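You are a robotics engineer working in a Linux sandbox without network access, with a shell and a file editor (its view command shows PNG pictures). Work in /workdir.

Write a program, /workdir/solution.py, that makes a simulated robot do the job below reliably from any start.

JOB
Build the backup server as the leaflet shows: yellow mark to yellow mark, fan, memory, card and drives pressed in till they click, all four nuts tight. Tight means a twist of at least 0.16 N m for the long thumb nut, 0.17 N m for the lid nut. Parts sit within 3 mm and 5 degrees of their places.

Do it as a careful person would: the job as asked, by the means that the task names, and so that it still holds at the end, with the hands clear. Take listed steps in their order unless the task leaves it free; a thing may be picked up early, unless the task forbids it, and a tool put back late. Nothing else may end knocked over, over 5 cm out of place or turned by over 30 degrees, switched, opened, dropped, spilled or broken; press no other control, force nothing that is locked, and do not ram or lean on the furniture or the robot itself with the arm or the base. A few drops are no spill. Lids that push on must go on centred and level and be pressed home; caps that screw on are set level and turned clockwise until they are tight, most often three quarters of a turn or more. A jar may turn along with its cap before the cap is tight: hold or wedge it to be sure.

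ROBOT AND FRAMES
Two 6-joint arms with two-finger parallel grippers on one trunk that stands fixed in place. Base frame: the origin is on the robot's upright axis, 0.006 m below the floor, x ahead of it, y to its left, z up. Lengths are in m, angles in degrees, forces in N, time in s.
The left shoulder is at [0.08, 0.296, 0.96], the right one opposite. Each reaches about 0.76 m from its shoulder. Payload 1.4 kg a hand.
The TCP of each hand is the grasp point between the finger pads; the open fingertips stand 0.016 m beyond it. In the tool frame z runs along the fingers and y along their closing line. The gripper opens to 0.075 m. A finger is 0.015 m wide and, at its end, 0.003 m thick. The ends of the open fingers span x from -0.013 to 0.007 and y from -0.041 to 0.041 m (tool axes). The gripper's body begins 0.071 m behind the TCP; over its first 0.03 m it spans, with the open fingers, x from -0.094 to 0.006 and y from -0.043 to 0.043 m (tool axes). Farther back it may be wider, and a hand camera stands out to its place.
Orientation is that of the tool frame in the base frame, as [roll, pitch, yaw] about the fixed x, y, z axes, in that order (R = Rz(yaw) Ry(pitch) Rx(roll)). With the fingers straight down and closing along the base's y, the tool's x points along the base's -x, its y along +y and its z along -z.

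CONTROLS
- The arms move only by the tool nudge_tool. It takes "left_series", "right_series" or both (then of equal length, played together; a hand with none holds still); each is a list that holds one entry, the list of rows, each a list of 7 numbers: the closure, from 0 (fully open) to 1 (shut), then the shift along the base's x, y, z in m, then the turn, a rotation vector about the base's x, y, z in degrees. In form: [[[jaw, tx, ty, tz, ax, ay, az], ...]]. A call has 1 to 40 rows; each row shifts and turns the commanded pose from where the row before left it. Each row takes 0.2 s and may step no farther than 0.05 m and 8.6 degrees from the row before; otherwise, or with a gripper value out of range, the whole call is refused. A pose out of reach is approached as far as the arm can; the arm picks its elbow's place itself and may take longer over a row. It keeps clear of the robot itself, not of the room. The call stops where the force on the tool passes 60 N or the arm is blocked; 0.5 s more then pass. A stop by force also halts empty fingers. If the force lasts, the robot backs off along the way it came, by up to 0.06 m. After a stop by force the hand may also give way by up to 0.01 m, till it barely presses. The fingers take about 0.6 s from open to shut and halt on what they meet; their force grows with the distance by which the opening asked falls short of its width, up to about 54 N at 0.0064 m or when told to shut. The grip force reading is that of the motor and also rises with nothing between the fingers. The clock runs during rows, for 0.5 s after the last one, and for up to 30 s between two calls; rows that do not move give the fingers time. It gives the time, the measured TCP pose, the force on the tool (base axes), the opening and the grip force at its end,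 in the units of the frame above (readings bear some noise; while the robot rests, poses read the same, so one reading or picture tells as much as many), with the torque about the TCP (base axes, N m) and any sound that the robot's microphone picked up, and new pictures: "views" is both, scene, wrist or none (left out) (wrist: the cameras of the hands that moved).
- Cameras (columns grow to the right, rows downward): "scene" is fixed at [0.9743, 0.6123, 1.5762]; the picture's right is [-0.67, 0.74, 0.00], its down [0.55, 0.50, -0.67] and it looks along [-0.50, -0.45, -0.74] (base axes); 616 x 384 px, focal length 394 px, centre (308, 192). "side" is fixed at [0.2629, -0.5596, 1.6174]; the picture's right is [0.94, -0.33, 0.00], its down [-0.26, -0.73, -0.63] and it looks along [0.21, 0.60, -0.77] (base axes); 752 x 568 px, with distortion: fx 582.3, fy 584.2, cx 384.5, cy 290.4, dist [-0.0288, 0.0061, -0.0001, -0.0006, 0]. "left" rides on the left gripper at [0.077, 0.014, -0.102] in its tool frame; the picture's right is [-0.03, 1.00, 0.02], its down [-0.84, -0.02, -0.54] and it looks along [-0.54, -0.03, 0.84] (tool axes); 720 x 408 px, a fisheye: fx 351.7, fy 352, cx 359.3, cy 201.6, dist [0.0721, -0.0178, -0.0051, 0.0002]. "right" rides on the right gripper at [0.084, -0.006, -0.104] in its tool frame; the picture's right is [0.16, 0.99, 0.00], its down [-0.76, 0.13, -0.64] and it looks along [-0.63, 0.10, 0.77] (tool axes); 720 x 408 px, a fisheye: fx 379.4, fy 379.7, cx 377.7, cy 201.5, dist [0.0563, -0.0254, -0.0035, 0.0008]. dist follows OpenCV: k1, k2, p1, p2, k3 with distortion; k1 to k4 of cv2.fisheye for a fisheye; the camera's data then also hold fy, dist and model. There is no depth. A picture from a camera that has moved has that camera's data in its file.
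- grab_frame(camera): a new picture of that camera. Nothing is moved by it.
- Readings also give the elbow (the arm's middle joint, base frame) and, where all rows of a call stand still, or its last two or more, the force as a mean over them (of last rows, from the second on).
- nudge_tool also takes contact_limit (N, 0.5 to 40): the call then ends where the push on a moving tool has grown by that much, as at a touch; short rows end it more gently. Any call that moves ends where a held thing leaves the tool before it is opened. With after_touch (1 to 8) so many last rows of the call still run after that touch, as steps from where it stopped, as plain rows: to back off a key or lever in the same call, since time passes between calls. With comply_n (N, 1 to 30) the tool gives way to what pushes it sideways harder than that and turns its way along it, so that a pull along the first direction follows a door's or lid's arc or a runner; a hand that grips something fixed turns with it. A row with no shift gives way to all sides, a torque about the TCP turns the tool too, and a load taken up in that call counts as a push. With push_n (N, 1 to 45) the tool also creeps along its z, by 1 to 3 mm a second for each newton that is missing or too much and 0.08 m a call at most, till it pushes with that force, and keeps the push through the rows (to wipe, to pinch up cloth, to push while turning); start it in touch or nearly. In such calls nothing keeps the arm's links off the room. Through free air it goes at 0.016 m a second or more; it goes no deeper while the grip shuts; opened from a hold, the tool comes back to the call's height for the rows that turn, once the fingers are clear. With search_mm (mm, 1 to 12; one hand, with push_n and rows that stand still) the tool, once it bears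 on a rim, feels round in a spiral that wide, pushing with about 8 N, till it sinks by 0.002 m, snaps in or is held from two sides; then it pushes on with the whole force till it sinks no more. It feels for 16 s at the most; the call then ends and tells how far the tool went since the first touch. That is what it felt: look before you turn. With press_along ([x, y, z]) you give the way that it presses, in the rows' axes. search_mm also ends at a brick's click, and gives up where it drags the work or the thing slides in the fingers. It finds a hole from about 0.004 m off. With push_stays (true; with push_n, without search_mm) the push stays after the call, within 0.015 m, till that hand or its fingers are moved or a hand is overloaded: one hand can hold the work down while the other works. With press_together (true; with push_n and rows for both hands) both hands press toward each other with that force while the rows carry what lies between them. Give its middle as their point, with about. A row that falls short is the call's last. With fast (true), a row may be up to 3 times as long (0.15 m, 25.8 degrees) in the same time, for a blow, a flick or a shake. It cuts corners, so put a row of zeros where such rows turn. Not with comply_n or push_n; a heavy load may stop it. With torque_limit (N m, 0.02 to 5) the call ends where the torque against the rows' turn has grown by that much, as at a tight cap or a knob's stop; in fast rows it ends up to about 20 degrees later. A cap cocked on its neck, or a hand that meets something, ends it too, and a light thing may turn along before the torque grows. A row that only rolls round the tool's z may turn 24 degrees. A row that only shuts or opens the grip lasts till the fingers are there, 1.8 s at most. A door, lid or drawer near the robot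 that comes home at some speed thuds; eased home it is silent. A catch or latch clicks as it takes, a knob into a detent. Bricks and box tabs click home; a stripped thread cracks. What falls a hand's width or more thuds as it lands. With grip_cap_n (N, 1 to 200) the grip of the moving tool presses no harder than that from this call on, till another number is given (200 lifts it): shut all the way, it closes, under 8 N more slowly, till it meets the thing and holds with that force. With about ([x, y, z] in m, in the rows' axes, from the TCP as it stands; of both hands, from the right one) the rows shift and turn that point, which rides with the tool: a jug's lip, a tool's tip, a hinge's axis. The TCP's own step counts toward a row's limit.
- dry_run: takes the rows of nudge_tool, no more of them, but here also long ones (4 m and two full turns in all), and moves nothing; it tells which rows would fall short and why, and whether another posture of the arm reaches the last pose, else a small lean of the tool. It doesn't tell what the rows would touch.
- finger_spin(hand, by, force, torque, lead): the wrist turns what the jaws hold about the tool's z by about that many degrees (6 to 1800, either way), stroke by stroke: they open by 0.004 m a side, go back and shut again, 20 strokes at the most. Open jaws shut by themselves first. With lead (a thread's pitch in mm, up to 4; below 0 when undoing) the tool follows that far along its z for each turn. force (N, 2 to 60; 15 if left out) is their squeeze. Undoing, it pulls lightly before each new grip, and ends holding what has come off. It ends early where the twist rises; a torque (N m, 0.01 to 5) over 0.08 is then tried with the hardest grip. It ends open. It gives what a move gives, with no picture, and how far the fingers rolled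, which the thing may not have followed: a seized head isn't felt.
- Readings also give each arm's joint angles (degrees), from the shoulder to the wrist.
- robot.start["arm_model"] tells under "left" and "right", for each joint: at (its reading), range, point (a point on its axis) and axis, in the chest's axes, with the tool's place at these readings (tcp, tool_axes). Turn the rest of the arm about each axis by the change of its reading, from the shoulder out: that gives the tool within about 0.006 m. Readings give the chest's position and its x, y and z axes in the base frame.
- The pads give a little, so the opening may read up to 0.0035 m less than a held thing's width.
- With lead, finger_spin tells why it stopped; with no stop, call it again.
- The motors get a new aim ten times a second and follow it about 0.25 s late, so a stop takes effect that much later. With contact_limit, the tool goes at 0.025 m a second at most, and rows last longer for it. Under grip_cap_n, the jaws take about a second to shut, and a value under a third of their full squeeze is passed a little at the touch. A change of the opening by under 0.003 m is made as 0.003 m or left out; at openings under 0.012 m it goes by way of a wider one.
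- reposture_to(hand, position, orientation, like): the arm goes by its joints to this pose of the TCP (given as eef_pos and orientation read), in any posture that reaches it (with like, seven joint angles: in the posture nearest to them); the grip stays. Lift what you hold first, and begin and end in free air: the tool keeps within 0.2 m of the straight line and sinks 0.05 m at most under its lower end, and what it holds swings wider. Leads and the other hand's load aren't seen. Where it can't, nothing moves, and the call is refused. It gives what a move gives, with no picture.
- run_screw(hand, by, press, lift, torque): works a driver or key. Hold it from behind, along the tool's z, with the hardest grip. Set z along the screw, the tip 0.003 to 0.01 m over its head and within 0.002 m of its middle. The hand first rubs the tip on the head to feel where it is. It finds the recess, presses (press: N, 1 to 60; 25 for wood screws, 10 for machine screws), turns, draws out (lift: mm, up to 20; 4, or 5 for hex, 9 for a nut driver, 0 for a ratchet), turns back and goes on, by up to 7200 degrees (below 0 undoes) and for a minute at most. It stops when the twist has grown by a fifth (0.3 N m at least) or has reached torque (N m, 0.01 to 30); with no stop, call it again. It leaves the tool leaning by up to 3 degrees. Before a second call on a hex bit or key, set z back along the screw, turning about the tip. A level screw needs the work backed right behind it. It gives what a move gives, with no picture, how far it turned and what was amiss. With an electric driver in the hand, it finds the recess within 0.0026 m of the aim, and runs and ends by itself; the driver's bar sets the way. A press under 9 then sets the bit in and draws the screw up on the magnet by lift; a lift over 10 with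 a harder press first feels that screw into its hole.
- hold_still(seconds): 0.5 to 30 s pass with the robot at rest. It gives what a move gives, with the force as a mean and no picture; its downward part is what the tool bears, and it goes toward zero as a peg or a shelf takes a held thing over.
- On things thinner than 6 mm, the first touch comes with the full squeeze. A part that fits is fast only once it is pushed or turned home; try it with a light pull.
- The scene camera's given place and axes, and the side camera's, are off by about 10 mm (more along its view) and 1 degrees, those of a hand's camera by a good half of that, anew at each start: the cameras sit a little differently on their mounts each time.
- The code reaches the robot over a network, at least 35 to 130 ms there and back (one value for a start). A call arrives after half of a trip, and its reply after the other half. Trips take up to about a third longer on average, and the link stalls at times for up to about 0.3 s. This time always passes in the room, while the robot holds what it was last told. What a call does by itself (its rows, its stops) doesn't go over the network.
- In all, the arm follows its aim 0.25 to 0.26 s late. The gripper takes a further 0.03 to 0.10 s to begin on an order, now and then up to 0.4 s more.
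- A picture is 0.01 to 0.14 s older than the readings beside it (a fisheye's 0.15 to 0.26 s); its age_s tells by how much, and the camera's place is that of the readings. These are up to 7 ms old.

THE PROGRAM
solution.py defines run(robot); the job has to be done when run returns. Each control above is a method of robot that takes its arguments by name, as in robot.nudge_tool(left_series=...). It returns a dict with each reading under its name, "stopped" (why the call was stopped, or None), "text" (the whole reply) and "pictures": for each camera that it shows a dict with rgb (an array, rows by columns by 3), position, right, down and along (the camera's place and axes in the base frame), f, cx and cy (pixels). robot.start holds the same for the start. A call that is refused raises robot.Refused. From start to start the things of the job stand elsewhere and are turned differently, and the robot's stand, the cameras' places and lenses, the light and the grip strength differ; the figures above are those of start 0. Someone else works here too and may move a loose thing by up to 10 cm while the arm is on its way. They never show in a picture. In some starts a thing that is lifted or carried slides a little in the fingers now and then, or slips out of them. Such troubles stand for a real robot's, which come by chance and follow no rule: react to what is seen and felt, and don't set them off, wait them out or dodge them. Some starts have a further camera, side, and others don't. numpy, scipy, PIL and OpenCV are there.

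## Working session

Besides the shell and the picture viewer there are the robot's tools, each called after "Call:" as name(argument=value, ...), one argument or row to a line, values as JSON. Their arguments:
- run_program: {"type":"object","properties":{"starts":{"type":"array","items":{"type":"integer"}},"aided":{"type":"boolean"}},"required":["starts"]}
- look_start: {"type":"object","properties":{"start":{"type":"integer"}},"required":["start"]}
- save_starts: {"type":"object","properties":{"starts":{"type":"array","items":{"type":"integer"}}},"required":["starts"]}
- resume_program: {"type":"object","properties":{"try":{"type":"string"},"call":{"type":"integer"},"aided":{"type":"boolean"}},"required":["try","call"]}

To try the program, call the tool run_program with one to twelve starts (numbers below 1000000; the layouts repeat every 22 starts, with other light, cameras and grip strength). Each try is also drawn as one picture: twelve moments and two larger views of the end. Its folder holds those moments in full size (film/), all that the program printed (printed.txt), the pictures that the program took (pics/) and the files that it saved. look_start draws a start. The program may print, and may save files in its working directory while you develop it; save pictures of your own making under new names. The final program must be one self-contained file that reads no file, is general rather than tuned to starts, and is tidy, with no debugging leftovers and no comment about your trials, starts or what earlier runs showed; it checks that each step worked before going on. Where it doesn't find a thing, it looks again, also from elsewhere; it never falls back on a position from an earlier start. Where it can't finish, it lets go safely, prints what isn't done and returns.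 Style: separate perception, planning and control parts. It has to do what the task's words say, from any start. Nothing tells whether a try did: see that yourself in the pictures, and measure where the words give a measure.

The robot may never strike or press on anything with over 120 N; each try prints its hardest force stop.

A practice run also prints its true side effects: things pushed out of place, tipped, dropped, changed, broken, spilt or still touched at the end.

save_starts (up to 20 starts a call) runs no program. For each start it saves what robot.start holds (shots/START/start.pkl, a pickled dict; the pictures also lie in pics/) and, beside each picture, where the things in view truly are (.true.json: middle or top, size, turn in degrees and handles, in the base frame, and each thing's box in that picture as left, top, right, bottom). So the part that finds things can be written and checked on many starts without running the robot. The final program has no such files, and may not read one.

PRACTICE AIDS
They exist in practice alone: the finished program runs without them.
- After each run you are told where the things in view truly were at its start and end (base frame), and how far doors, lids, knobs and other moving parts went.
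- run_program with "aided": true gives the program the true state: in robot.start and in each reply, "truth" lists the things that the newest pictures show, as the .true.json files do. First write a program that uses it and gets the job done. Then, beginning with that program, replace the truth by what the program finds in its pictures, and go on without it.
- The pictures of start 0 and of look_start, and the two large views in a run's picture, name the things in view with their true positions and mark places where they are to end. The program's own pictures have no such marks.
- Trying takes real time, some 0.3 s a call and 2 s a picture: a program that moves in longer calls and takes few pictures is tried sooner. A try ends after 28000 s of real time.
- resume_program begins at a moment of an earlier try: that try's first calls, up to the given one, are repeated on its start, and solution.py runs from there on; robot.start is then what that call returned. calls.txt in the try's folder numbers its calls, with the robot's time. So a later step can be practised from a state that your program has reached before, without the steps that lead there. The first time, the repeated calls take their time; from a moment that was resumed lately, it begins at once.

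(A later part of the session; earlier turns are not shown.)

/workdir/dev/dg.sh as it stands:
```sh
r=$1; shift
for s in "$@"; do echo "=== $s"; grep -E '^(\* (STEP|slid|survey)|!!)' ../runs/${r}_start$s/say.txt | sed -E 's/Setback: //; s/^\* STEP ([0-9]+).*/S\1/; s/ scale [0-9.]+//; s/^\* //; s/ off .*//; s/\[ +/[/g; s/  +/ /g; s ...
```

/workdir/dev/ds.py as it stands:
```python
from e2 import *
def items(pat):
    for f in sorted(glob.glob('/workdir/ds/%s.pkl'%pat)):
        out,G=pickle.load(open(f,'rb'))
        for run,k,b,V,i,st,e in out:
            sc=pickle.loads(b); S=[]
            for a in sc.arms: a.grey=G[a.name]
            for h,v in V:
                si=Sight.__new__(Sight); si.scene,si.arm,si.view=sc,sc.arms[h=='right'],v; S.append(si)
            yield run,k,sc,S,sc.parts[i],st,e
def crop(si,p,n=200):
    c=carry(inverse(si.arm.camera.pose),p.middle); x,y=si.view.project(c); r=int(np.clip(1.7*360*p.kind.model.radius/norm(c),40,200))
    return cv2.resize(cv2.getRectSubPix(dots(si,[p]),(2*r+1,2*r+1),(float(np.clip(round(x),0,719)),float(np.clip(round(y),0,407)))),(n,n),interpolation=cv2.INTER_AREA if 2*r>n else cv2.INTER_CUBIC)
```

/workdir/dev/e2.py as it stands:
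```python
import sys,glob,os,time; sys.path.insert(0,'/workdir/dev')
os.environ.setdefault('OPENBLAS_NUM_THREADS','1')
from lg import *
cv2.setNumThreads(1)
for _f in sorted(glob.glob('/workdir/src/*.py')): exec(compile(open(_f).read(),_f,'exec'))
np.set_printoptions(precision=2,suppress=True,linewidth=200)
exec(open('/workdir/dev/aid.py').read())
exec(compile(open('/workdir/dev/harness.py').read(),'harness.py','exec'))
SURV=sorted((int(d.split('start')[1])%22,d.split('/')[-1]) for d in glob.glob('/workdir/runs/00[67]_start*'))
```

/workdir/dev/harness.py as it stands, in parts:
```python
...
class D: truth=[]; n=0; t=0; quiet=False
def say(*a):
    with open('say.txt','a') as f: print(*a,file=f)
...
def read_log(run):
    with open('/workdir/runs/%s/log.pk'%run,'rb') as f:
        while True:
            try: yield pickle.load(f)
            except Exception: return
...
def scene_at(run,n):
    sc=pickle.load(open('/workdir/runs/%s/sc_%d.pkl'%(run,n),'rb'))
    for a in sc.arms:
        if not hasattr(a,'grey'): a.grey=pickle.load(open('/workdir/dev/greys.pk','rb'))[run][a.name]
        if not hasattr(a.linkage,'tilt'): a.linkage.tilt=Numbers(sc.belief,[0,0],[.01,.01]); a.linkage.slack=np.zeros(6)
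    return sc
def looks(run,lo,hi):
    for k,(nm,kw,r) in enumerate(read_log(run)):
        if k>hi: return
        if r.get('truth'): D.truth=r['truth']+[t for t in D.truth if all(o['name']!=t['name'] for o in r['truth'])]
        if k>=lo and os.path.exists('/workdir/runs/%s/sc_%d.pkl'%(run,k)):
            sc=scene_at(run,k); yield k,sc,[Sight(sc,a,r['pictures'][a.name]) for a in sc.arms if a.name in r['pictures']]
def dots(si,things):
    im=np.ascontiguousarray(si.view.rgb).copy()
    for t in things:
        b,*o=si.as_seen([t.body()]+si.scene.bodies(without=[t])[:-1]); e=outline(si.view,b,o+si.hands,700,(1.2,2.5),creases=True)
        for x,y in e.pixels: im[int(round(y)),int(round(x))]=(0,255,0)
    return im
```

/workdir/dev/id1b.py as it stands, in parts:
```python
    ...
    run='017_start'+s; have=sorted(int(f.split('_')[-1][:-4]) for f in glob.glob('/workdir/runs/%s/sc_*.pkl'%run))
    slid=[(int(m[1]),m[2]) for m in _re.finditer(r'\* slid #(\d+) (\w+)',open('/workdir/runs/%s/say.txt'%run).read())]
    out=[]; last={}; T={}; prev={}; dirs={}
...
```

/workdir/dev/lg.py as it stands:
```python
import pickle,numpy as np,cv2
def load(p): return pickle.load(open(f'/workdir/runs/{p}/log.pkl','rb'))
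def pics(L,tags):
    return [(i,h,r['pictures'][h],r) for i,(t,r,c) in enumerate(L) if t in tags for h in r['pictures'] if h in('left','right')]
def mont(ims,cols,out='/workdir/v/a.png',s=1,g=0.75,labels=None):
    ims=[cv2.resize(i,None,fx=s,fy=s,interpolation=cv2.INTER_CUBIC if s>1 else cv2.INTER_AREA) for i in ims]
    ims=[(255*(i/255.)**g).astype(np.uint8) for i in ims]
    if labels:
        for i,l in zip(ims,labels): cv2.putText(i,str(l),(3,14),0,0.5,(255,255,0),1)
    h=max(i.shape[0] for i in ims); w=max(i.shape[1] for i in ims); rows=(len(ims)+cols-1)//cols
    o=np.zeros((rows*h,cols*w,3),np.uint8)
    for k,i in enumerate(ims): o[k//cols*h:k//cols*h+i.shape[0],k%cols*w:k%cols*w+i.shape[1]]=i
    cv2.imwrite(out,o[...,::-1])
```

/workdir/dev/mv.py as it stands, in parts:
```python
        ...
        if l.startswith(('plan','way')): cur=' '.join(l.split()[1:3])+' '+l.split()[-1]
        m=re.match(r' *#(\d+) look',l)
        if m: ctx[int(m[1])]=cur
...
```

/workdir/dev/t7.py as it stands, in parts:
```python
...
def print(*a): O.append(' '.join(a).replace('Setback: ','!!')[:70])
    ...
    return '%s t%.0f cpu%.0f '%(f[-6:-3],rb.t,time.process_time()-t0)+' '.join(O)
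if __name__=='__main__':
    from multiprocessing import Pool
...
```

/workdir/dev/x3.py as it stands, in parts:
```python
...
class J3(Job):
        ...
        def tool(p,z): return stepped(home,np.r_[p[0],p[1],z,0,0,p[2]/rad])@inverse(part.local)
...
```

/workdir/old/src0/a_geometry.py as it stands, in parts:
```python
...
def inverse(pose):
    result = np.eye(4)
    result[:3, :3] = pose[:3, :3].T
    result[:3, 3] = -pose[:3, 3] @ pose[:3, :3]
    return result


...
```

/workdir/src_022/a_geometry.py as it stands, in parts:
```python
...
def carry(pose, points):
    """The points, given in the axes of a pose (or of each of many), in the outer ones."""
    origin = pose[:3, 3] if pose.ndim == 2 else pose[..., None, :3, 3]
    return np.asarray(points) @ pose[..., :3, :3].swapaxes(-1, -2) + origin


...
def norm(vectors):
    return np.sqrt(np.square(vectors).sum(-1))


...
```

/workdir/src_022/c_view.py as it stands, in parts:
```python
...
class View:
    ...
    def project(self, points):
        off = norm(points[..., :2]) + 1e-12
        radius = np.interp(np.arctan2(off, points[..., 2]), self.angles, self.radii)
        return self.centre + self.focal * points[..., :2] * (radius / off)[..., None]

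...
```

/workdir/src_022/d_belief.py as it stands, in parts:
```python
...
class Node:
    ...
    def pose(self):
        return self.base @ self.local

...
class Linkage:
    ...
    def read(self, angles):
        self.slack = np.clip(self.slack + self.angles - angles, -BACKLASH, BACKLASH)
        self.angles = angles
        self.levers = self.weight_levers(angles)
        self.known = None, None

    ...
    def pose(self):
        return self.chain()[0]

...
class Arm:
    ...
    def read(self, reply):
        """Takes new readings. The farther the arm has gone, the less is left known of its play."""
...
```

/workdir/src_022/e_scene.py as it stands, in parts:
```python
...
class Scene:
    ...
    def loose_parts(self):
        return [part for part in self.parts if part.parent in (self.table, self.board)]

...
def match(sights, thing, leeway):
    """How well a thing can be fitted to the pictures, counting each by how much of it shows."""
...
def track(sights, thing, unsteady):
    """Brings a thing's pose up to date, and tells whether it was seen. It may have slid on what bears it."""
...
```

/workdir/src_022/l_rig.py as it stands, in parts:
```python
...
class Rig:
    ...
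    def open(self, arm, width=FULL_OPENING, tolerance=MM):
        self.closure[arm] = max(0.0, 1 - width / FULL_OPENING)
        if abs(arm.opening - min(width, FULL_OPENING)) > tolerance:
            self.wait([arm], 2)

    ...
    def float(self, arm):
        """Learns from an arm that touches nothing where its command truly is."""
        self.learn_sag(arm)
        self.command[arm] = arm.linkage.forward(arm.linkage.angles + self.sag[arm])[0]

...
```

```bash
cd /workdir && cat src/c_view.py; grep -n "def looks" -A22 dev/harness.py; grep -n "def dots" -A10 dev/harness.py
```

```text
# =============================================================================
# Perception: pictures, and models fitted to their edges
# =============================================================================

# Brightness, red against green and yellow against blue, from red, green and blue.
OPPONENT = np.array([(0.577, 0.577, 0.577), (1.4, -1.4, 0), (0.8, 0.8, -1.6)], np.float32)
FICKLE = np.isin(np.arange(len(PALETTE)), (STEEL, FINGER, ROOM))

Body = namedtuple('Body', 'model pose scale')
Outline = namedtuple('Outline', 'points lines pixels across colours share')
Fit = namedtuple('Fit', 'pose information score share count')


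class View:
    """One picture of a hand camera, with its fisheye lens. Bodies are given in the camera's axes."""

    def __init__(self, picture):
        self.rgb = picture['rgb']
        self.size = np.array(self.rgb.shape[1::-1])
        self.focal = np.array([picture['f'], picture.get('fy', picture['f'])])
        self.centre = np.array([picture['cx'], picture['cy']]) - 0.5
        self.angles = np.linspace(0, 1.45, 200)
        terms = sum(k * self.angles ** (2 * n + 2) for n, k in enumerate(picture['dist'][:4]))
        self.radii = np.maximum.accumulate(self.angles * (1 + terms))

    @cached_property
    def image(self):
        return cv2.transform(cv2.GaussianBlur(self.rgb.astype(np.float32), (0, 0), 0.7), OPPONENT)

    def project(self, points):
        off = norm(points[..., :2]) + 1e-12
        radius = np.interp(np.arctan2(off, points[..., 2]), self.angles, self.radii)
        return self.centre + self.focal * points[..., :2] * (radius / off)[..., None]

    def rays(self, pixels):
        flat = (pixels - self.centre) / self.focal
        radius = norm(flat) + 1e-12
        angle = np.interp(radius, self.radii, self.angles)
        return np.concatenate([flat * (np.sin(angle) / radius)[..., None], np.cos(angle)[..., None]], -1)

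    def inside(self, pixels, margin=2):
        framed = ((pixels > margin) & (pixels < self.size - 1 - margin)).all(-1)
        return framed & (norm(pixels - self.centre) < 355 - margin)

    def flow(self, points, origin):
        """How the points' pixels move (2 x 6 each) with a step about the origin."""
        slopes = (self.project(points[:, None] + 1e-5 * np.eye(3)) - self.project(points)[:, None]) / 1e-5
        return slopes.swapaxes(1, 2) @ lever(points - origin)

    def grid(self, stride):
        columns, rows = np.meshgrid(*(np.arange(stride / 2 - 0.5, n, stride) for n in self.size))
        return np.stack([columns, rows], -1)

    def drawn(self, bodies, grid):
        """The depth and the colour that the bodies would give a grid of pixels."""
        depth, colours = cast(bodies, self.rays(grid.reshape(-1, 2)))[:2]
        return depth.astype(np.float32).reshape(grid.shape[:2]), colours.reshape(grid.shape[:2])

    def covered(self, bodies):
        """A mask of the pixels that show the bodies or lie right beside them."""
        hit = np.isfinite(self.drawn(bodies, self.grid(6))[0])
        return cv2.resize(hit.astype(np.float32), tuple(self.size)) > 0.1


def sample(image, pixels, outside=None):
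    """The image's values at pixels (rows by columns by 2), interpolated."""
    border = dict(borderMode=cv2.BORDER_REPLICATE) if outside is None else dict(borderValue=(outside,) * 4)
    return cv2.remap(image, pixels.astype(np.float32, copy=False), None, cv2.INTER_LINEAR, **border)


def cast(bodies, rays):
    """Depth, colour, body and solid that each ray from the origin meets first."""
    depth, colour = np.full(len(rays), np.inf), np.full(len(rays), ROOM)
    owner, solid = np.full(len(rays), -1), np.zeros(len(rays), int)
    for index, (model, pose, scale) in enumerate(bodies):
        middle = carry(pose, model.middle * scale)
        near = np.flatnonzero(middle @ middle - np.maximum(rays @ middle, 0) ** 2 < (model.radius * scale) ** 2)
        if len(near):
            reach, which = model.cast(-pose[:3, 3] @ pose[:3, :3] / scale, rays[near] @ pose[:3, :3])
            first = reach * scale < depth[near]
            near, which = near[first], which[first]
            depth[near], colour[near], owner[near], solid[near] = reach[first] * scale, model.colours[which], index, which
    return depth, colour, owner, solid


def ground(bodies, points):
    """The height of the bodies' topmost surface over or under each point."""
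    eye = np.array([0.5, 0, 20])
    rays = unit(points.reshape(-1, 3) - eye)
    depth = cast([body._replace(pose=shift(*-eye) @ body.pose) for body in bodies], rays)[0]
    return np.maximum(eye[2] + depth * rays[:, 2], 0).reshape(points.shape[:-1])


def outline(view, body, others, most, offsets, margin=4, creases=False):
    """Points on the body's visible edges, and the colours that belong at these pixel offsets across them."""
    model, pose, scale = body
    eye = -pose[:3, 3] @ pose[:3, :3] / scale
    facing = np.einsum('nfk,nk->nf', model.normals, eye - model.points) > 0
    sharp = creases & (np.einsum('nk,nk->n', model.normals[:, 0], model.normals[:, 1]) < 0.5)
    chosen = np.flatnonzero(facing.any(1) & (sharp | ~facing.all(1)))
    inside = view.inside(view.project(carry(pose, model.points[chosen] * scale)), margin)
    chosen = chosen[inside][:most]
    points = carry(pose, model.points[chosen] * scale)
    pixels = view.project(points)
    across = unit(view.project(points + 1e-4 * model.tangents[chosen] @ pose[:3, :3].T) - pixels)[:, ::-1] * (1, -1)
    out = view.project(points + 1e-4 * model.normals[chosen].sum(1) @ pose[:3, :3].T) - pixels
    across *= np.where((across * out).sum(1) < 0, -1, 1)[:, None]
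    steps = np.outer(offsets, (-1, 1))
    rays = view.rays(pixels + steps[:, :, None, None] * across)
    depth, colour, owner, solid = (a.reshape(rays.shape[:3]) for a in cast([body] + others, rays.reshape(-1, 3)))
    own = ((owner[0] == 0) & (solid[0] == model.owners[chosen])).any(0)
    hidden = (depth[0] < norm(points) - 8 * MM) & ((owner[0] != 0) | (solid[0] != model.owners[chosen]))
    folded = creases & (facing[chosen].all(1) | (abs(np.minimum(depth[0, 0], 9) - depth[0, 1]) > 8 * MM))
    shown = own & ~hidden.any(0) & (folded | (colour[0, 0] != colour[0, 1]))
    share = inside.mean() * (1 - (hidden & (owner[0] != 0)).any(0).sum() / max(len(chosen), 1))
    chosen = chosen[shown]
    return Outline(model.points[chosen] * scale, model.lines[chosen], pixels[shown], across[shown], colour[:, :, shown], share)


def expected_change(colours):
    """The direction in which the colour changes across edges, and where it can't be told."""
    change = (PALETTE[colours[1]] - PALETTE[colours[0]]) @ OPPONENT.T
    return unit(change), FICKLE[colours].any(0) | (norm(change) < 45)


def likeness(image, pixels, reach, colours):
    """How much the image looks like the expected edges (0 to 1), for each row of trial pixels."""
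    change = sample(image, pixels + reach, np.nan) - sample(image, pixels - reach, np.nan)
    direction, unknown = expected_change(colours)
    size = np.sqrt(np.einsum('tnk,tnk->tn', change, change))
    along = np.where(unknown, 0.85 * size, np.einsum('tnk,nk->tn', change, direction))
    agreement = np.nan_to_num(np.maximum(along / (size + 8), 0), nan=0.5)
    return np.square(agreement) @ balance(colours)


def balance(colours):
    """Weights for edge points, summing to 1, that let the rarer pairs of colours count for more."""
    pair = colours.min(0) * len(PALETTE) + colours.max(0)
    weights = (colours[0] != colours[1]) / np.sqrt(np.bincount(pair)[pair] + 0.05 * len(pair))
    return (weights / (weights.sum() + 1e-9)).astype(np.float32)


def rough_fit(view, body, others, hand, covariance):
    """The pose, within its doubt, at which the body's edges look best, found by narrowing random trials."""
    offsets = (1.5, 2.5, 4, 6.5, 10)
    edges = outline(view, body, others, 260, offsets, margin=-25)
    if len(edges.pixels) < 12:
        return body.pose
    root = np.linalg.cholesky(covariance)
    flow = view.flow(carry(body.pose, edges.points), body.pose[:3, 3]).reshape(-1, 6) @ root
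    spreads, modes = np.linalg.svd(flow / np.sqrt(len(edges.pixels)), full_matrices=False)[1:]
    if spreads[0] < 1.5:
        return body.pose
    flow = (modes @ flow.T).astype(np.float32)
    random = np.random.default_rng(0)
    best = np.zeros((1, 6))
    first = np.searchsorted(offsets[:-1], min(spreads[0] / 2, edges.pixels.std(0).max() / 2))
    for level in [*range(first, -1, -1), 0]:
        scatter = np.minimum(1.0, offsets[level] / spreads) if len(best) > 1 else 1.3
        count = int(np.clip(np.prod(1 + spreads / offsets[level]) * 25, 200, 3000)) if len(best) == 1 else 300
        trials = np.vstack([best, np.resize(best, (count, 6)) + scatter * random.standard_normal((count, 6))])
        pixels = edges.pixels.astype(np.float32) + (trials.astype(np.float32) @ flow).reshape(len(trials), -1, 2)
        reach = (offsets[level] * edges.across).astype(np.float32)
        scores = likeness(hand, pixels, reach, edges.colours[level]) - 0.002 * np.square(trials).sum(1)
        best = trials[np.argsort(-scores)[:15]]
    return stepped(body.pose, root @ (best[0] @ modes))


def nearest_edges(view, edges, reach):
    """For each outline point the offset (px) of the likeliest edge across it, and whether there is one."""
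    steps = np.arange(-reach - 2, reach + 3.0)
    lines = edges.pixels[:, None] + edges.across[:, None] * steps[:, None]
    along = 1.5 * edges.across[:, None, ::-1] * (1, -1)
    profiles = sum(sample(view.image, lines + k * along) for k in (-1, 0, 1)) / 3
    slopes = (profiles[:, 2:] - profiles[:, :-2]) / 2
    direction, unknown = expected_change(edges.colours[0])
    size = norm(slopes)
    before, here, after = size[:, :-2], size[:, 1:-1], size[:, 2:]
    fitting = unknown[:, None] | (np.einsum('nsk,nk->ns', slopes[:, 1:-1], direction) > 0.3 * here)
    merit = ((here >= after) & (here > before) & (here > 2.5) & fitting) * np.sqrt(here)
    best = np.arange(len(size)), (merit * np.exp(-np.square(steps[2:-2] / reach))).argmax(1)
    fraction = 0.5 * (before - after)[best] / ((before + after - 2 * here)[best] - 1e-9)
    lighter = slopes[:, 1:-1, 0][best] / (here[best] + 1e-9)
    return steps[2:-2][best[1]] + np.clip(fraction, -0.5, 0.5), merit[best] > 0, lighter


def fine_fit(view, body, others, expected, covariance):
    """Draws the body onto the nearest edges.

    Further unknowns take up the glow of light into dark, and how far the edges, all together and each
    by itself, lie from where the model has them.
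    """
    pose = body.pose
    slack = 0.3 * MM * view.focal[0] / norm(carry(pose, body.model.middle))
    for reach in 4 + int(slack), 2 + int(slack):
        edges = outline(view, body._replace(pose=pose), others, 700, (1.2, 2.5), creases=True)
        clean = (edges.colours[0] == edges.colours[1]).all(0)
        if clean.sum() < 12:
            return Fit(pose, np.zeros((6, 6)), 0.0, 0.0, 0)
        edges = Outline(*(a[clean] for a in edges[:4]), edges.colours[:, :, clean], edges.share)
        offsets, found, lighter = nearest_edges(view, edges, reach)
        slopes = np.einsum('nk,nkj->nj', edges.across, view.flow(carry(pose, edges.points), pose[:3, 3]))
        lines = edges.lines[:, None] == np.unique(edges.lines)
        slopes = np.c_[slopes, 0.25 * lighter, np.full(len(found), slack), lines * np.hypot(slack, 0.15)]
        prior, so_far, step = np.eye(slopes.shape[1]), np.zeros(slopes.shape[1]), np.zeros(slopes.shape[1])
        prior[:6, :6], so_far[:6] = inverse(covariance), step_between(expected, pose)
        for tolerance in np.geomspace(reach * 0.6, np.hypot(0.8, slack), 6):
            misses = offsets - slopes[:, :8] @ step[:8]
            weights = found / np.square(1 + np.square(misses / tolerance)) / 0.7 ** 2
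            information = slopes.T @ (slopes * weights[:, None]) + prior
            step = np.linalg.solve(information, slopes.T @ (weights * offsets) - prior @ so_far)
        pose = stepped(pose, step)
    information = inverse(inverse(information)[:6, :6]) - prior[:6, :6]
    score = (found & (abs(offsets - slopes[:, :8] @ step[:8]) < np.hypot(1.0, slack))) @ balance(edges.colours[0])
    return Fit(pose, information, float(score), edges.share, int((np.diff(edges.colours[0], axis=0) != 0).sum()))
66:def looks(run,lo,hi):
67-    for k,(nm,kw,r) in enumerate(read_log(run)):
68-        if k>hi: return
69-        if r.get('truth'): D.truth=r['truth']+[t for t in D.truth if all(o['name']!=t['name'] for o in r['truth'])]
70-        if k>=lo and os.path.exists('/workdir/runs/%s/sc_%d.pkl'%(run,k)):
71-            sc=scene_at(run,k); yield k,sc,[Sight(sc,a,r['pictures'][a.name]) for a in sc.arms if a.name in r['pictures']]
72-def dots(si,things):
73-    im=np.ascontiguousarray(si.view.rgb).copy()
74-    for t in things:
75-        b,*o=si.as_seen([t.body()]+si.scene.bodies(without=[t])[:-1]); e=outline(si.view,b,o+si.hands,700,(1.2,2.5),creases=True)
76-        for x,y in e.pixels: im[int(round(y)),int(round(x))]=(0,255,0)
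77-    return im
72:def dots(si,things):
73-    im=np.ascontiguousarray(si.view.rgb).copy()
74-    for t in things:
75-        b,*o=si.as_seen([t.body()]+si.scene.bodies(without=[t])[:-1]); e=outline(si.view,b,o+si.hands,700,(1.2,2.5),creases=True)
76-        for x,y in e.pixels: im[int(round(y)),int(round(x))]=(0,255,0)
77-    return im
```

```bash
cd /workdir/dev && cat > q8.py <<'E'
from ds import *
ims=[];L=[]
for a in sys.argv[2:]:
  s,n=a.split(':')
  for k,sc,S in looks('%s_start%s'%(sys.argv[1],s),int(n),int(n)):
    P=[a.load for a in sc.arms if a.load] or [min((p for p in sc.parts if p.found),key=lambda p:norm(p.middle-S[0].arm.tool.pose[:3,3]))]
    track(S,P[0],False)
    for si in S:
        c=carry(inverse(si.arm.camera.pose),P[0].middle); x,y=si.view.project(c); r=int(np.clip(1.5*360*P[0].kind.model.radius/norm(c),30,200))
        ims.append(cv2.resize(cv2.getRectSubPix(dots(si,[]),(2*r+1,2*r+1),(float(x),float(y))),(200,200),interpolation=cv2.INTER_CUBIC)); L.append(a+si.arm.name[0])
mont(ims,6,labels=L,g=.6)
E
python q8.py 022 163:799 163:803 163:810 163:826 163:1053 162:1048 162:1053 162:1060 162:1094 163:1113
```

```text
(no output)
```

View /workdir/v/a.png

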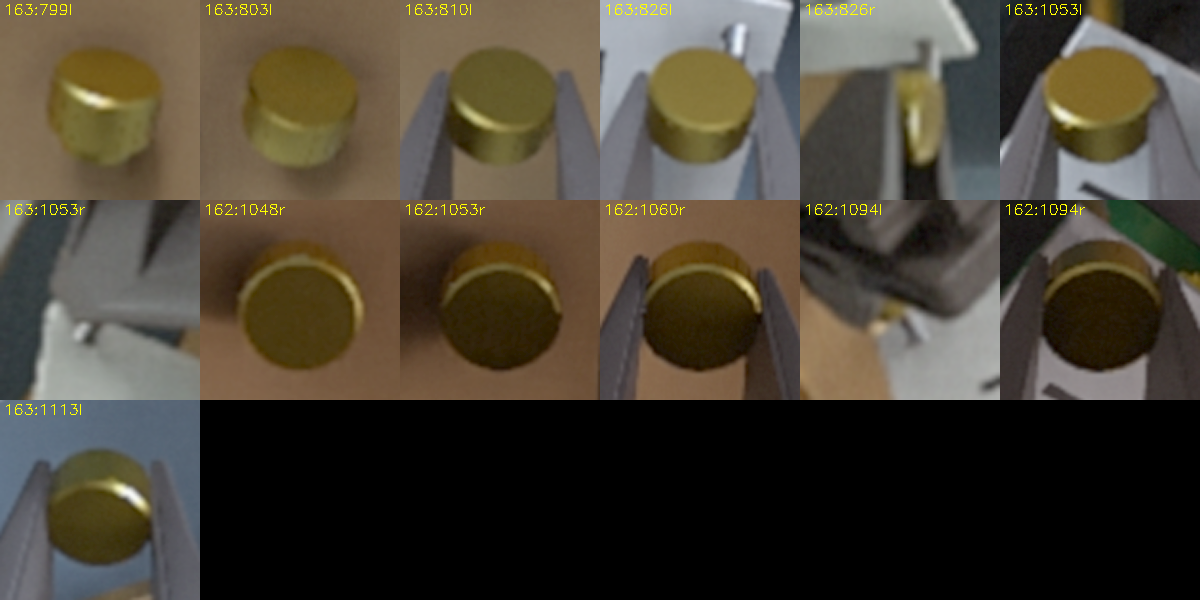

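```bash
cd /workdir/dev && ls -d ../runs/0{17,18,19,20,22}_start* | sed 's/..\/runs\///' | tr '\n' ' '; cat > st1.py <<'E'
import re,glob,numpy as np,sys,collections
R=collections.defaultdict(list)
for f in sorted(glob.glob('/workdir/runs/0%s_start*/say.txt'%sys.argv[1])):
    step=None; last=''
    for l in open(f):
        m=re.match(r'\* STEP (\d+) (.*)',l)
        if m: step=m[2].strip()
        if ' look ' in l: last=l
        m=re.search(r'est \[(.*?)\] true \[(.*?)\]',l)
        if m and 'was' in l:
            e=np.array(m[1].split(),float); t=np.array(m[2].split(),float)
            nm=step.split()[-1][:5]
            fits=re.findall(r'([lr]):%s ([\d.]+)/(\d+)'%nm,last)
            R[step].append((f.split('/')[-2],last.split()[0],len(fits),min([float(x[1]) for x in fits],default=0),*(e[:3]-t[:3]),t[4]))
for k,v in R.items():
    print(k)
    for nm,sel in (('one',lambda r:r[2]==1),('two<.65',lambda r:r[2]==2 and r[3]<.65),('two>.65',lambda r:r[2]==2 and r[3]>=.65)):
        a=np.array([r[4:7] for r in v if sel(r) and r[7]<40]).reshape(-1,3)
        if len(a): h=np.hypot(a[:,0],a[:,1]); print('  %8s n=%3d xy p50 %.1f p90 %.1f max %.1f | z p5 %.1f p50 %.1f p95 %.1f min %.1f'%(nm,len(a),*np.percentile(h,[50,90,100]),*np.percentile(a[:,2],[5,50,95,0])))
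E
python st1.py '[12][7890-2]'
```

```text
017_start66 017_start70 017_start71 017_start73 017_start74 017_start81 017_start85 017_start87 018_start100 018_start104 018_start105 018_start88 018_start89 018_start91 018_start94 018_start97 018_start98 018_start99 019_start112 019_start114 019_start117 019_start118 019_start125 019_start128 019_start129 019_start131 020_start134 020_start137 020_start145 020_start146 020_start152 020_start153 022_start157 022_start158 022_start160 022_start161 022_start162 022_start163 processor
       one n= 20 xy p50 0.7 p90 1.4 max 2.3 | z p5 -10.2 p50 -1.1 p95 -0.3 min -10.9
   two<.65 n= 15 xy p50 0.9 p90 1.3 max 1.4 | z p5 -1.3 p50 -0.1 p95 0.9 min -1.6
   two>.65 n=273 xy p50 0.7 p90 1.2 max 1.5 | z p5 -2.1 p50 -0.5 p95 0.8 min -3.8
heat sink
       one n=  7 xy p50 0.8 p90 1.1 max 1.2 | z p5 -2.9 p50 -1.8 p95 -1.2 min -3.2
   two<.65 n=  2 xy p50 0.6 p90 0.9 max 0.9 | z p5 -0.0 p50 0.5 p95 0.9 min -0.1
   two>.65 n=241 xy p50 0.6 p90 1.0 max 2.8 | z p5 -2.5 p50 -0.5 p95 1.1 min -5.3
long thumb nut
       one n= 34 xy p50 5.7 p90 6.6 max 84.2 | z p5 -10.3 p50 -7.9 p95 -1.2 min -10.9
   two<.65 n= 87 xy p50 1.4 p90 6.8 max 84.3 | z p5 -5.0 p50 -1.7 p95 0.9 min -5.4
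   two>.65 n=463 xy p50 0.8 p90 3.0 max 92.8 | z p5 -3.5 p50 -1.0 p95 0.6 min -6.2
processor fan
       one n= 32 xy p50 4.0 p90 13.7 max 21.3 | z p5 -6.8 p50 -0.4 p95 1.4 min -19.0
   two<.65 n=317 xy p50 1.6 p90 8.5 max 359.9 | z p5 -3.0 p50 -0.6 p95 1.2 min -22.6
   two>.65 n=236 xy p50 1.1 p90 4.9 max 360.0 | z p5 -2.2 p50 -0.5 p95 0.8 min -3.7
memory module
       one n= 37 xy p50 1.5 p90 325.4 max 330.9 | z p5 -4.5 p50 -0.7 p95 21.8 min -11.1
   two<.65 n= 90 xy p50 0.9 p90 1.9 max 405.2 | z p5 -2.0 p50 -0.5 p95 6.0 min -4.5
   two>.65 n=595 xy p50 0.7 p90 1.4 max 407.0 | z p5 -2.4 p50 -0.6 p95 0.8 min -4.9
network card
       one n=  7 xy p50 0.7 p90 1.6 max 2.4 | z p5 -2.2 p50 -1.0 p95 -0.7 min -2.5
   two<.65 n= 87 xy p50 0.9 p90 1.8 max 3.8 | z p5 -1.6 p50 -0.7 p95 0.5 min -3.4
   two>.65 n=510 xy p50 1.1 p90 1.8 max 348.1 | z p5 -2.3 p50 -0.9 p95 0.4 min -9.7
backup drive
       one n= 18 xy p50 1.9 p90 5.3 max 6.4 | z p5 -1.5 p50 1.8 p95 14.6 min -2.6
   two<.65 n= 81 xy p50 1.0 p90 2.9 max 6.3 | z p5 -3.7 p50 -0.3 p95 7.0 min -4.3
   two>.65 n=347 xy p50 0.8 p90 1.7 max 186.1 | z p5 -3.4 p50 -0.3 p95 2.3 min -7.9
server lid
       one n=  2 xy p50 2.6 p90 3.2 max 3.3 | z p5 -2.1 p50 -1.8 p95 -1.5 min -2.1
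   two>.65 n=255 xy p50 0.9 p90 13.7 max 314.2 | z p5 -7.4 p50 -1.8 p95 1.3 min -8.7
lid nut
       one n= 87 xy p50 2.4 p90 11.3 max 18.8 | z p5 -6.6 p50 -0.9 p95 4.0 min -11.6
   two<.65 n= 48 xy p50 2.1 p90 7.0 max 207.0 | z p5 -7.2 p50 -0.7 p95 5.1 min -10.5
   two>.65 n=276 xy p50 1.3 p90 2.9 max 206.3 | z p5 -3.3 p50 -0.8 p95 5.2 min -5.7
```

```bash
cd /workdir/dev && cat > st2.py <<'E'
exec(open('st1.py').read().split('for k,v in R.items')[0].replace("step=m[2].strip()","step=m[1]+' '+m[2].strip()"))
for k,v in sorted(R.items()):
    if sys.argv[2] not in k: continue
    o=[]
    for run in dict.fromkeys(r[0] for r in v):
        a=[r for r in v if r[0]==run]; e=np.array([r[4:7] for r in a[1:] or a]); h=np.median(np.hypot(e[:,0],e[:,1])); z=np.median(e[:,2])
        if h>2.2 or abs(z+.8)>2: o.append('%s%s n%d two%d xy%.1f z%.1f tilt%d'%(run.replace('_start',':'),a[0][1],len(a),sum(r[2]==2 for r in a),h,z,max(r[7] for r in a)))
    print(k,len({r[0] for r in v}),'; '.join(o))
E
python st2.py '[12][7890-2]' nut
```

```text
11 lid nut 31 017:85#1577 n5 two5 xy2.2 z-3.8 tilt1; 017:87#1489 n13 two6 xy2.0 z-6.4 tilt2; 018:97#917 n6 two6 xy1.3 z-3.3 tilt3; 019:117#1234 n5 two5 xy205.6 z97.8 tilt4; 019:131#1324 n18 two12 xy1.3 z-3.1 tilt14; 020:134#1272 n7 two1 xy2.4 z-2.7 tilt10; 020:153#1334 n41 two35 xy6.1 z5.0 tilt73; 022:163#813 n55 two25 xy1.3 z-5.3 tilt86
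12 lid nut 23 018:94#1029 n8 two8 xy2.6 z-0.6 tilt6; 018:97#1011 n5 two4 xy1.6 z-3.2 tilt3; 019:112#1494 n52 two20 xy3.6 z0.1 tilt18; 022:162#1063 n8 two5 xy3.6 z-5.9 tilt6
2 long thumb nut 37 017:71#179 n52 two52 xy4.7 z-3.0 tilt21; 019:131#270 n27 two6 xy6.0 z-8.5 tilt21
3 long thumb nut 36 017:81#376 n5 two5 xy1.5 z-3.3 tilt1; 018:89#432 n15 two14 xy86.5 z11.9 tilt4; 022:163#326 n7 two0 xy0.6 z-3.0 tilt1
```

```bash
cd /workdir && sed -n 1,175p src/d_belief.py; grep -n "def slip" -A8 src/d_belief.py
```

```text
# =============================================================================
# Perception: what is believed of the arms and the things, and how surely
# =============================================================================

class Belief:
    """An extended Kalman filter over unknowns that each take up their share of a step."""

    def __init__(self):
        self.covariance = np.zeros((0, 0))
        self.unknowns = []

    def __len__(self):
        return len(self.covariance)

    def add(self, unknown, covariance):
        slots = slice(len(self), len(self) + len(covariance))
        self.covariance = np.pad(self.covariance, (0, len(covariance)))
        self.covariance[slots, slots] = covariance
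        self.unknowns.append(unknown)
        return slots

    def move(self, step):
        for unknown in self.unknowns:
            unknown.move(step[unknown.slots])

    def doubt(self, slopes):
        return slopes @ self.covariance @ slopes.T

    def fuse(self, measure, information, rounds=1):
        """Takes in a measurement; `measure()` gives what is unexplained of it, and its slopes."""
        done = np.zeros(len(self))
        for _ in range(rounds):
            miss, slopes = measure()
            trust = information @ inverse(np.eye(len(miss)) + self.doubt(slopes) @ information)
            gain = self.covariance @ slopes.T @ trust
            step = gain @ (miss + slopes @ done)
            self.move(step - done)
            done = step
        self.covariance -= gain @ (slopes @ self.covariance)
        self.covariance = (self.covariance + self.covariance.T) / 2

    @contextmanager
    def on_trial(self):
        """Forgets afterwards what is learnt meanwhile."""
        covariance, states = self.covariance.copy(), [dict(vars(unknown)) for unknown in self.unknowns]
        yield
        self.covariance = covariance
        for unknown, state in zip(self.unknowns, states):
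            vars(unknown).update(state)

    def restate(self, slots, slopes, covariance):
        """Makes the error in these slots the given mix of all errors, plus a new one."""
        self.covariance[slots] = slopes @ self.covariance
        self.covariance[:, slots] = self.covariance @ slopes.T
        self.covariance[slots, slots] += covariance


class Numbers:
    """Plain unknown numbers."""

    def __init__(self, belief, values, deviations):
        self.values = np.array(values, float)
        self.slots = belief.add(self, np.diag(np.square(deviations)))

    def move(self, step):
        self.values = self.values + step


class Node:
    """An unknown pose that rides on its parent."""

    def __init__(self, belief, parent, local, covariance):
        self.belief, self.parent, self.local = belief, parent, local
        self.slots = belief.add(self, covariance)

    def move(self, step):
        self.local = stepped(self.local, step)

    @property
    def base(self):
        return self.parent.pose if self.parent else np.eye(4)

    @property
    def pose(self):
        return self.base @ self.local

    def slopes(self, point):
        """How a point riding on this node shifts and turns (base axes) with each unknown."""
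        slopes = self.parent.slopes(point) if self.parent else np.zeros((6, len(self.belief)))
        slopes[:, self.slots] = swung(point - self.pose[:3, 3]) @ step_axes(self.base)
        return slopes

    def ride_on(self, parent, covariance):
        """Goes over to another parent where it is, give or take the covariance (that parent's axes)."""
        pose = self.pose
        slopes = step_axes(parent.pose).T @ (self.slopes(pose[:3, 3]) - parent.slopes(pose[:3, 3]))
        self.belief.restate(self.slots, slopes, covariance)
        self.parent, self.local = parent, inverse(parent.pose) @ pose

    def put(self, parent, pose, covariance):
        """Forgets what was known, and starts from this pose."""
        self.belief.restate(self.slots, np.zeros((6, len(self.belief))), covariance)
        self.parent, self.local = parent, inverse(parent.pose) @ pose

    def loosen(self, covariance):
        self.belief.covariance[self.slots, self.slots] += covariance


UPPER_ARM, FOREARM, WRIST = 0.264, float(np.hypot(0.245, 0.06)), 0.074
LINKS = (shift(), Z), (shift(0.02), Y), (shift(z=UPPER_ARM), Y), (shift(z=FOREARM), Y), (shift(z=WRIST), X), (shift(), Z)
FLANGE_TO_TOOL = np.array([0.044, 0, 0.1662])
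JOINT_LOW = np.array([-69, -60, 8, -74, -88, -117.5])
JOINT_HIGH = np.array([69, 115, 150, 101.5, 88, 117.5])
BACKLASH = np.array([0.12, 0.02, 0.02, 0.035, 0.045, 0.03])


class Linkage:
    """An arm's joints: the angles that the motors read, and by how much the true ones differ."""

    def __init__(self, belief, side):
        self.belief = belief
        self.root = np.array([0.06, 0.3 * side, 0.9599])
        self.tilt = Numbers(belief, [0, -0.8], [0.15, 0.4])
        self.offsets = Numbers(belief, [0, 0.8, 0.3, 0, 0, 0], [1.3, 0.8, 0.8, 2.5, 2, 2.5])
        self.sag = Numbers(belief, [0, 1, 0.8, 4, 4, 0], [0, 1, 1.5, 1.2, 1.8, 1])
        self.angles = self.slack = np.zeros(6)
        self.read(self.angles)

    def read(self, angles):
        self.slack = np.clip(self.slack + self.angles - angles, -BACKLASH, BACKLASH)
        self.angles = angles
        self.levers = self.weight_levers(angles)
        self.known = None, None

    @property
    def mount(self):
        """How the whole arm is tilted about its root."""
        return stepped(shift(*self.root), np.radians([0, 0, 0, *self.tilt.values, 0])) @ shift(*-self.root)

    def forward(self, angles, mount=np.eye(4)):
        """The tool's pose at these angles (or at each row of them), and each joint's place and axis."""
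        pose, joints = mount @ shift(*self.root), []
        for (link, axis), angle in zip(LINKS, angles.T):
            pose = pose @ link @ turn(axis, angle)
            joints.append((pose[..., :3, 3], pose[..., :3, :3] @ axis))
        return pose @ shift(*FLANGE_TO_TOOL), np.array(joints)

    def backward(self, poses):
        """The angles for a pose, or for each of many; the elbow's goes below 0 where it is out of reach."""
        axes = poses[..., :3, :3]
        x, y, z = np.moveaxis(poses[..., :3, 3] - axes @ FLANGE_TO_TOOL - self.root, -1, 0)
        swing = np.arctan2(y, x)
        outward = np.cos(swing) * axes[..., 0, 2] + np.sin(swing) * axes[..., 1, 2]
        sideways = np.cos(swing)[..., None] * axes[..., 1, :] - np.sin(swing)[..., None] * axes[..., 0, :]
        pitch = np.arctan2(outward, axes[..., 2, 2]) % (2 * np.pi)
        out, up = np.hypot(x, y) - 0.02 - WRIST * np.sin(pitch), z - WRIST * np.cos(pitch)
        cosine = (out ** 2 + up ** 2 - UPPER_ARM ** 2 - FOREARM ** 2) / (2 * UPPER_ARM * FOREARM)
        elbow = np.arccos(np.clip(cosine, -1, 1))
        shoulder = np.arctan2(out, up) - np.arctan2(FOREARM * np.sin(elbow), UPPER_ARM + FOREARM * np.cos(elbow))
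        return np.degrees(np.stack([swing, shoulder, elbow - np.maximum(cosine - 1, 0), pitch - shoulder - elbow,
                                    -np.arcsin(np.clip(sideways[..., 2], -1, 1)),
                                    np.arctan2(sideways[..., 0], sideways[..., 1])], -1))

    @staticmethod
    def weight_levers(angles):
        """The lever (m) of the hand's weight about each joint, less its usual one."""
        _, shoulder, elbow, wrist, lean, roll = np.moveaxis(np.radians(angles), -1, 0)
        hand = (WRIST + 0.08 * np.cos(lean)) * np.sin(shoulder + elbow + wrist)
        forearm = FOREARM * np.sin(shoulder + elbow) + 0.6 * hand
        whole = UPPER_ARM * np.sin(shoulder) + 0.7 * forearm
        return np.stack([0 * roll, whole - 0.35, forearm - 0.25, hand, -0.08 * np.sin(lean), 0 * roll], -1)

    def angles_for(self, poses):
243:    def slip(self, share):
244-        """The doubt of the load's pose after a share of a usual slip between the pads; a round one may also skew."""
245-        about_pads, skew = swung(self.load.local[:3, 3] - PADS), 4 if self.load.kind.round else 0.6
246-        return share ** 2 * about_pads @ doubt((3, 0.3, 3), (skew, 5, skew)) @ about_pads.T
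247-
248-    def body(self):
249-        return Body(hand_model(self.side, round(self.opening / MM)), self.tool.pose, 1.0)
250-
251-
```

```bash
cd /workdir && cat src/l_rig.py
```

```text
# =============================================================================
# Control: moving the arms and the fingers
# =============================================================================

MOST_ROWS = 40
JOINT_STIFFNESS = np.array([1.4, 1.3, 1.5, 0.19, 0.19, 0.19])  # N m for a degree
MOST_SAG = np.array([1.3, 1.8, 2.8, 1.8, 1.5, 1.5])
TO_ROW = np.repeat([1, 180 / np.pi], 3)
FULL_GRIP = 200


class Rig:
    """The robot's controls. Poses given to it are true ones; it allows for sag and for the readings' errors."""

    def __init__(self, robot, scene):
        self.robot, self.scene = robot, scene
        self.closure = {arm: 0.0 for arm in scene.arms}
        self.command = {arm: arm.reading for arm in scene.arms}
        self.sag = {arm: np.zeros(6) for arm in scene.arms}
        self.clicked = self.fell_short = False

    def nudge(self, steps, **options):
        """One call with each arm's steps. The robot leaves out what follows a row that it cannot finish.

        A stop leaves the command at the farthest pose reached, from which the arm may then spring back."""
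        series = {arm.name + '_series': [np.insert(own * TO_ROW, 0, self.closure[arm], axis=1).tolist()]
                  for arm, own in steps.items()}
        before = {arm: arm.reading for arm in steps}
        try:
            reply = self.robot.nudge_tool(**series, **options)
        except self.robot.Refused as refusal:
            raise Setback(f'the robot refuses a move ({refusal})') from refusal
        self.scene.read(reply)
        for sound in re.findall('snap|click|pop', ' '.join(re.findall('heard.*', reply['text']))):
            self.clicked = sound != 'pop'
        shortfall = re.search(r'(\w+) hand out of reach.*?row (\d+).*?short by ([\d.]+) m', reply['text'])
        self.fell_short = bool(shortfall)
        for arm, own in steps.items():
            if shortfall:
                own = own[:int(shortfall[2])].copy()
                own[-1] *= 1 - (shortfall[1] == arm.name) * min(1, float(shortfall[3]) / (norm(own[-1, :3]) + 1e-6))
            self.command[arm] = reduce(stepped, own, self.command[arm])
            if reply['stopped']:
                self.command[arm] = max(arm.reading, before[arm], key=lambda pose: pose[:3, 3] @ own[:, :3].sum(0))
                self.sag[arm] = np.zeros(6)
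        if reply['stopped']:
            raise Setback(reply['stopped'].split(';')[0])
        return reply

    def play(self, commands, stride=0.04, **options):
        """Takes the commands of one arm or both through poses, in rows no longer than the stride."""
        steps = np.zeros((len(commands), max(len(poses) for poses in commands.values()), 6))
        for own, (arm, poses) in zip(steps, commands.items()):
            own[:len(poses)] = steps_through([self.command[arm], *poses])
        widest = np.radians(16 if options.get('fast') else min(8.2, 1000 * stride))
        shares = np.maximum(norm(steps[..., :3]) / stride, norm(steps[..., 3:]) / widest).max(0).astype(int) + 1
        steps = np.repeat(steps / shares[:, None], shares, axis=1)
        for batch in np.array_split(steps, 1 + (shares.sum() - 1) // MOST_ROWS, axis=1):
            reply = self.nudge(dict(zip(commands, batch)), **options)
            if self.fell_short:
                break
        return reply

    def wait(self, arms, rows=1, **options):
        return self.play({arm: [self.command[arm]] * rows for arm in arms}, **options)

    def sweep(self, arms, stations):
        """Takes cameras through stations high over the table, and gives the replies with their pictures."""
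        replies = []
        for pair in stations:
            goals = {arm: polar_pose(arm, *station) for arm, station in zip(self.scene.arms, pair) if arm in arms}
            self.swing({arm: [arm.linkage.angles, arm.linkage.backward(goal)] for arm, goal in goals.items()})
            replies.append(self.wait(arms, views='wrist'))
        return replies

    def sights(self, arms):
        pictures = self.wait(arms, views='wrist')['pictures']
        return [Sight(self.scene, arm, pictures[arm.name]) for arm in arms]

    def look(self, arms, things, unsteady=()):
        """Brings things up to date from new pictures, and gives those that were seen. The unsteady ones may have toppled."""
        sights = self.sights(arms)
        return [thing for thing in things if track(sights, thing, thing in unsteady)]

    def open(self, arm, width=FULL_OPENING, tolerance=MM):
        self.closure[arm] = max(0.0, 1 - width / FULL_OPENING)
        if abs(arm.opening - min(width, FULL_OPENING)) > tolerance:
            self.wait([arm], 2)

    def shut(self, arm, force):
        self.closure[arm] = 1.0
        self.wait([arm], 3, grip_cap_n=force)

    def learn_sag(self, arm):
        """Takes the gap between command and reading, if sag can explain it, as the one at which the tool presses on nothing."""
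        gap = arm.linkage.backward(self.command[arm]) - arm.linkage.angles
        self.sag[arm] = gap / max(1, *abs(gap) / MOST_SAG)

    def commands_for(self, arm, angles):
        """The commands for these angles. An elbow that would be too straight is bent so that the hand stays on its line."""
        angles = angles + self.sag[arm]
        angles = angles + np.maximum(JOINT_LOW[2] - angles[..., 2:3], 0) * (0, -0.49, 1, -0.51, 0, 0)
        return arm.linkage.forward(np.clip(angles, JOINT_LOW, JOINT_HIGH))[0]

    def swing(self, ways):
        """Takes one arm or both through joint angles in free air, gently at both ends."""
        commands = {}
        for arm, stops in ways.items():
            angles = np.vstack([stops[0]] + [joint_line(arm, a, b, 0.028) for a, b in zip(stops, stops[1:])])
            eased = [angles[:2].mean(0), *angles[1:-1], angles[-2:].mean(0), angles[-1]]
            commands[arm] = self.commands_for(arm, np.array(eased))
        self.play(commands)
        for arm in ways:
            self.float(arm)

    def float(self, arm):
        """Learns from an arm that touches nothing where its command truly is."""
        self.learn_sag(arm)
        self.command[arm] = arm.linkage.forward(arm.linkage.angles + self.sag[arm])[0]

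    def travel(self, arm, goal, opening=None):
        """Goes to a pose by a free way. An empty hand can take a new opening: as it goes, if it starts in the open."""
        stops = route(self.scene, arm, goal, opening or 0.0)
        if opening and hand_gaps(arm, np.array([arm.tool.pose] * 3), np.linspace(arm.opening, opening, 3), self.scene.bodies()).min() > 5 * MM:
            self.closure[arm] = max(0.0, 1 - opening / FULL_OPENING)
        self.swing({arm: stops})
        if self.fell_short and separation(arm.tool.pose, goal) > 0.02:
            raise Setback(f'the {arm.name} arm is hindered by the robot itself')
        if opening:
            self.open(arm, opening, 4 * MM)

    def lead(self, paths, stride=0.01, force=np.zeros(3), at=np.zeros(3), **options):
        """Takes one tool or both straight through poses. Held up there, a tool would exert the force at that point."""
        commands = {}
        for arm, poses in paths.items():
            if not np.isfinite(strain(arm, poses[-1], -5)):
                raise Setback(f'the {arm.name} arm cannot reach that far')
            angles = arm.linkage.angles_for(np.array([arm.tool.pose, *poses]) @ inverse(arm.tool.local))
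            wound = force @ np.degrees(arm.linkage.twists(at)[:3]) / JOINT_STIFFNESS
            turns = angles[1:] - angles[0]
            idle = (arm.linkage.slack + np.sign(turns) * BACKLASH) * np.minimum(abs(turns) / BACKLASH, 1)
            commands[arm] = self.commands_for(arm, arm.linkage.angles + turns + idle + wound)
        return self.play(commands, stride, **options)

    def haul(self, paths):
        """Leads tools that drag something over the table, and then makes up for how far they trail."""
        self.lead(paths, 0.006)
        aims = {arm: poses[-1] for arm, poses in paths.items()}
        for _ in range(2):
            aims = {arm: stepped(aims[arm], step_between(arm.tool.pose, poses[-1]) * (0.7, 0.7, 0, 0, 0, 0.7))
                    for arm, poses in paths.items()}
            self.lead({arm: [aim] for arm, aim in aims.items()}, 0.006)

    def settle(self, arm, goal, tolerance=0.5 * MM, tries=6):
        """Goes straight to a pose in free air, and makes up for sag and friction till the readings agree."""
        for _ in range(tries):
            if norm(step_between(arm.tool.pose, goal) * (1, 1, 0.5, 0.06, 0.06, 0.06)) > tolerance:
                self.lead({arm: [goal]})
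                self.learn_sag(arm)
```

```bash
cd /workdir/dev && df -h /workdir | tail -1; cat > n1.py <<'E'
from e2 import *
def one(run):
    try: txt=open('/workdir/runs/%s/say.txt'%run).read()
    except Exception: return
    m=re.search(r'STEP 11 lid nut.*?#(\d+)',txt,re.S)
    if not m: return
    out=[]; seat={}; cur=None; tr={}
    for l in txt.split('\n'):
        q=re.match(r'\* STEP (\d+)',l)
        if q: cur=int(q[1])
        q=re.search(r'#(\d+) look',l)
        if q: k=int(q[1]); seat[k]=cur
        q=re.search(r'was .* est \[(.*?)\] true \[(.*?)\]',l)
        if q: tr[k]=np.array(q[1].split(),float),np.array(q[2].split(),float)
    try:
      for k,(nm,kw,r) in enumerate(read_log(run)):
        if r.get('truth'): D.truth=r['truth']+[t for t in D.truth if all(o['name']!=t['name'] for o in r['truth'])]
        if k>=int(m[1]) and k in seat and os.path.exists('/workdir/runs/%s/sc_%d.pkl'%(run,k)):
            sc=scene_at(run,k); arms=[a for a in sc.arms if a.name in r['pictures']]
            P=[a.load for a in sc.arms if a.load] or [p for p in sc.loose_parts() if p.kind is LID_NUT and norm(p.middle-arms[0].tool.pose[:3,3])<.07]
            if P and sum(o[1]==seat[k] for o in out)<12:
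                out.append((k,seat[k],sc.parts.index(P[0]),tr.get(k),{a.name:r['pictures'][a.name] for a in arms},min((t for t in D.truth if t['name']=='lid nut'),key=lambda t:norm(P[0].middle-t['centre']))))
    except Exception as e: print(run,repr(e)[:80])
    pickle.dump(out,open('/workdir/ds/ln_%s.pk'%run,'wb')); return run,len(out)
if __name__=='__main__':
    from multiprocessing import Pool
    with Pool(2) as p: print([o for o in p.map(one,[d.split('/')[-1] for d in sorted(glob.glob('/workdir/runs/0%s_start*'%sys.argv[1]))],1) if o])
E
time python n1.py '[12][789012]' 2>&1 | tail -5 | cut -c1-900
```

```text
/dev/vda        252G   39G   43G  48% /
017_start85 KeyError('017_start85')
017_start74 KeyError('017_start74')
017_start81 KeyError('017_start81')
017_start87 KeyError('017_start87')
[('017_start73', 0), ('017_start74', 0), ('017_start81', 0), ('017_start85', 0), ('017_start87', 0), ('018_start100', 20), ('018_start104', 17), ('018_start88', 17), ('018_start91', 16), ('018_start94', 21), ('018_start97', 17), ('018_start98', 16), ('018_start99', 16), ('019_start112', 19), ('019_start117', 12), ('019_start118', 18), ('019_start125', 19), ('019_start129', 17), ('019_start131', 12), ('020_start134', 22), ('020_start137', 20), ('020_start145', 19), ('020_start146', 20), ('020_start152', 18), ('020_start153', 12), ('022_start157', 17), ('022_start158', 15), ('022_start160', 21), ('022_start161', 16), ('022_start162', 20), ('022_start163', 12)]
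real	0m9.455s
user	0m3.174s
sys	0m3.049s
```

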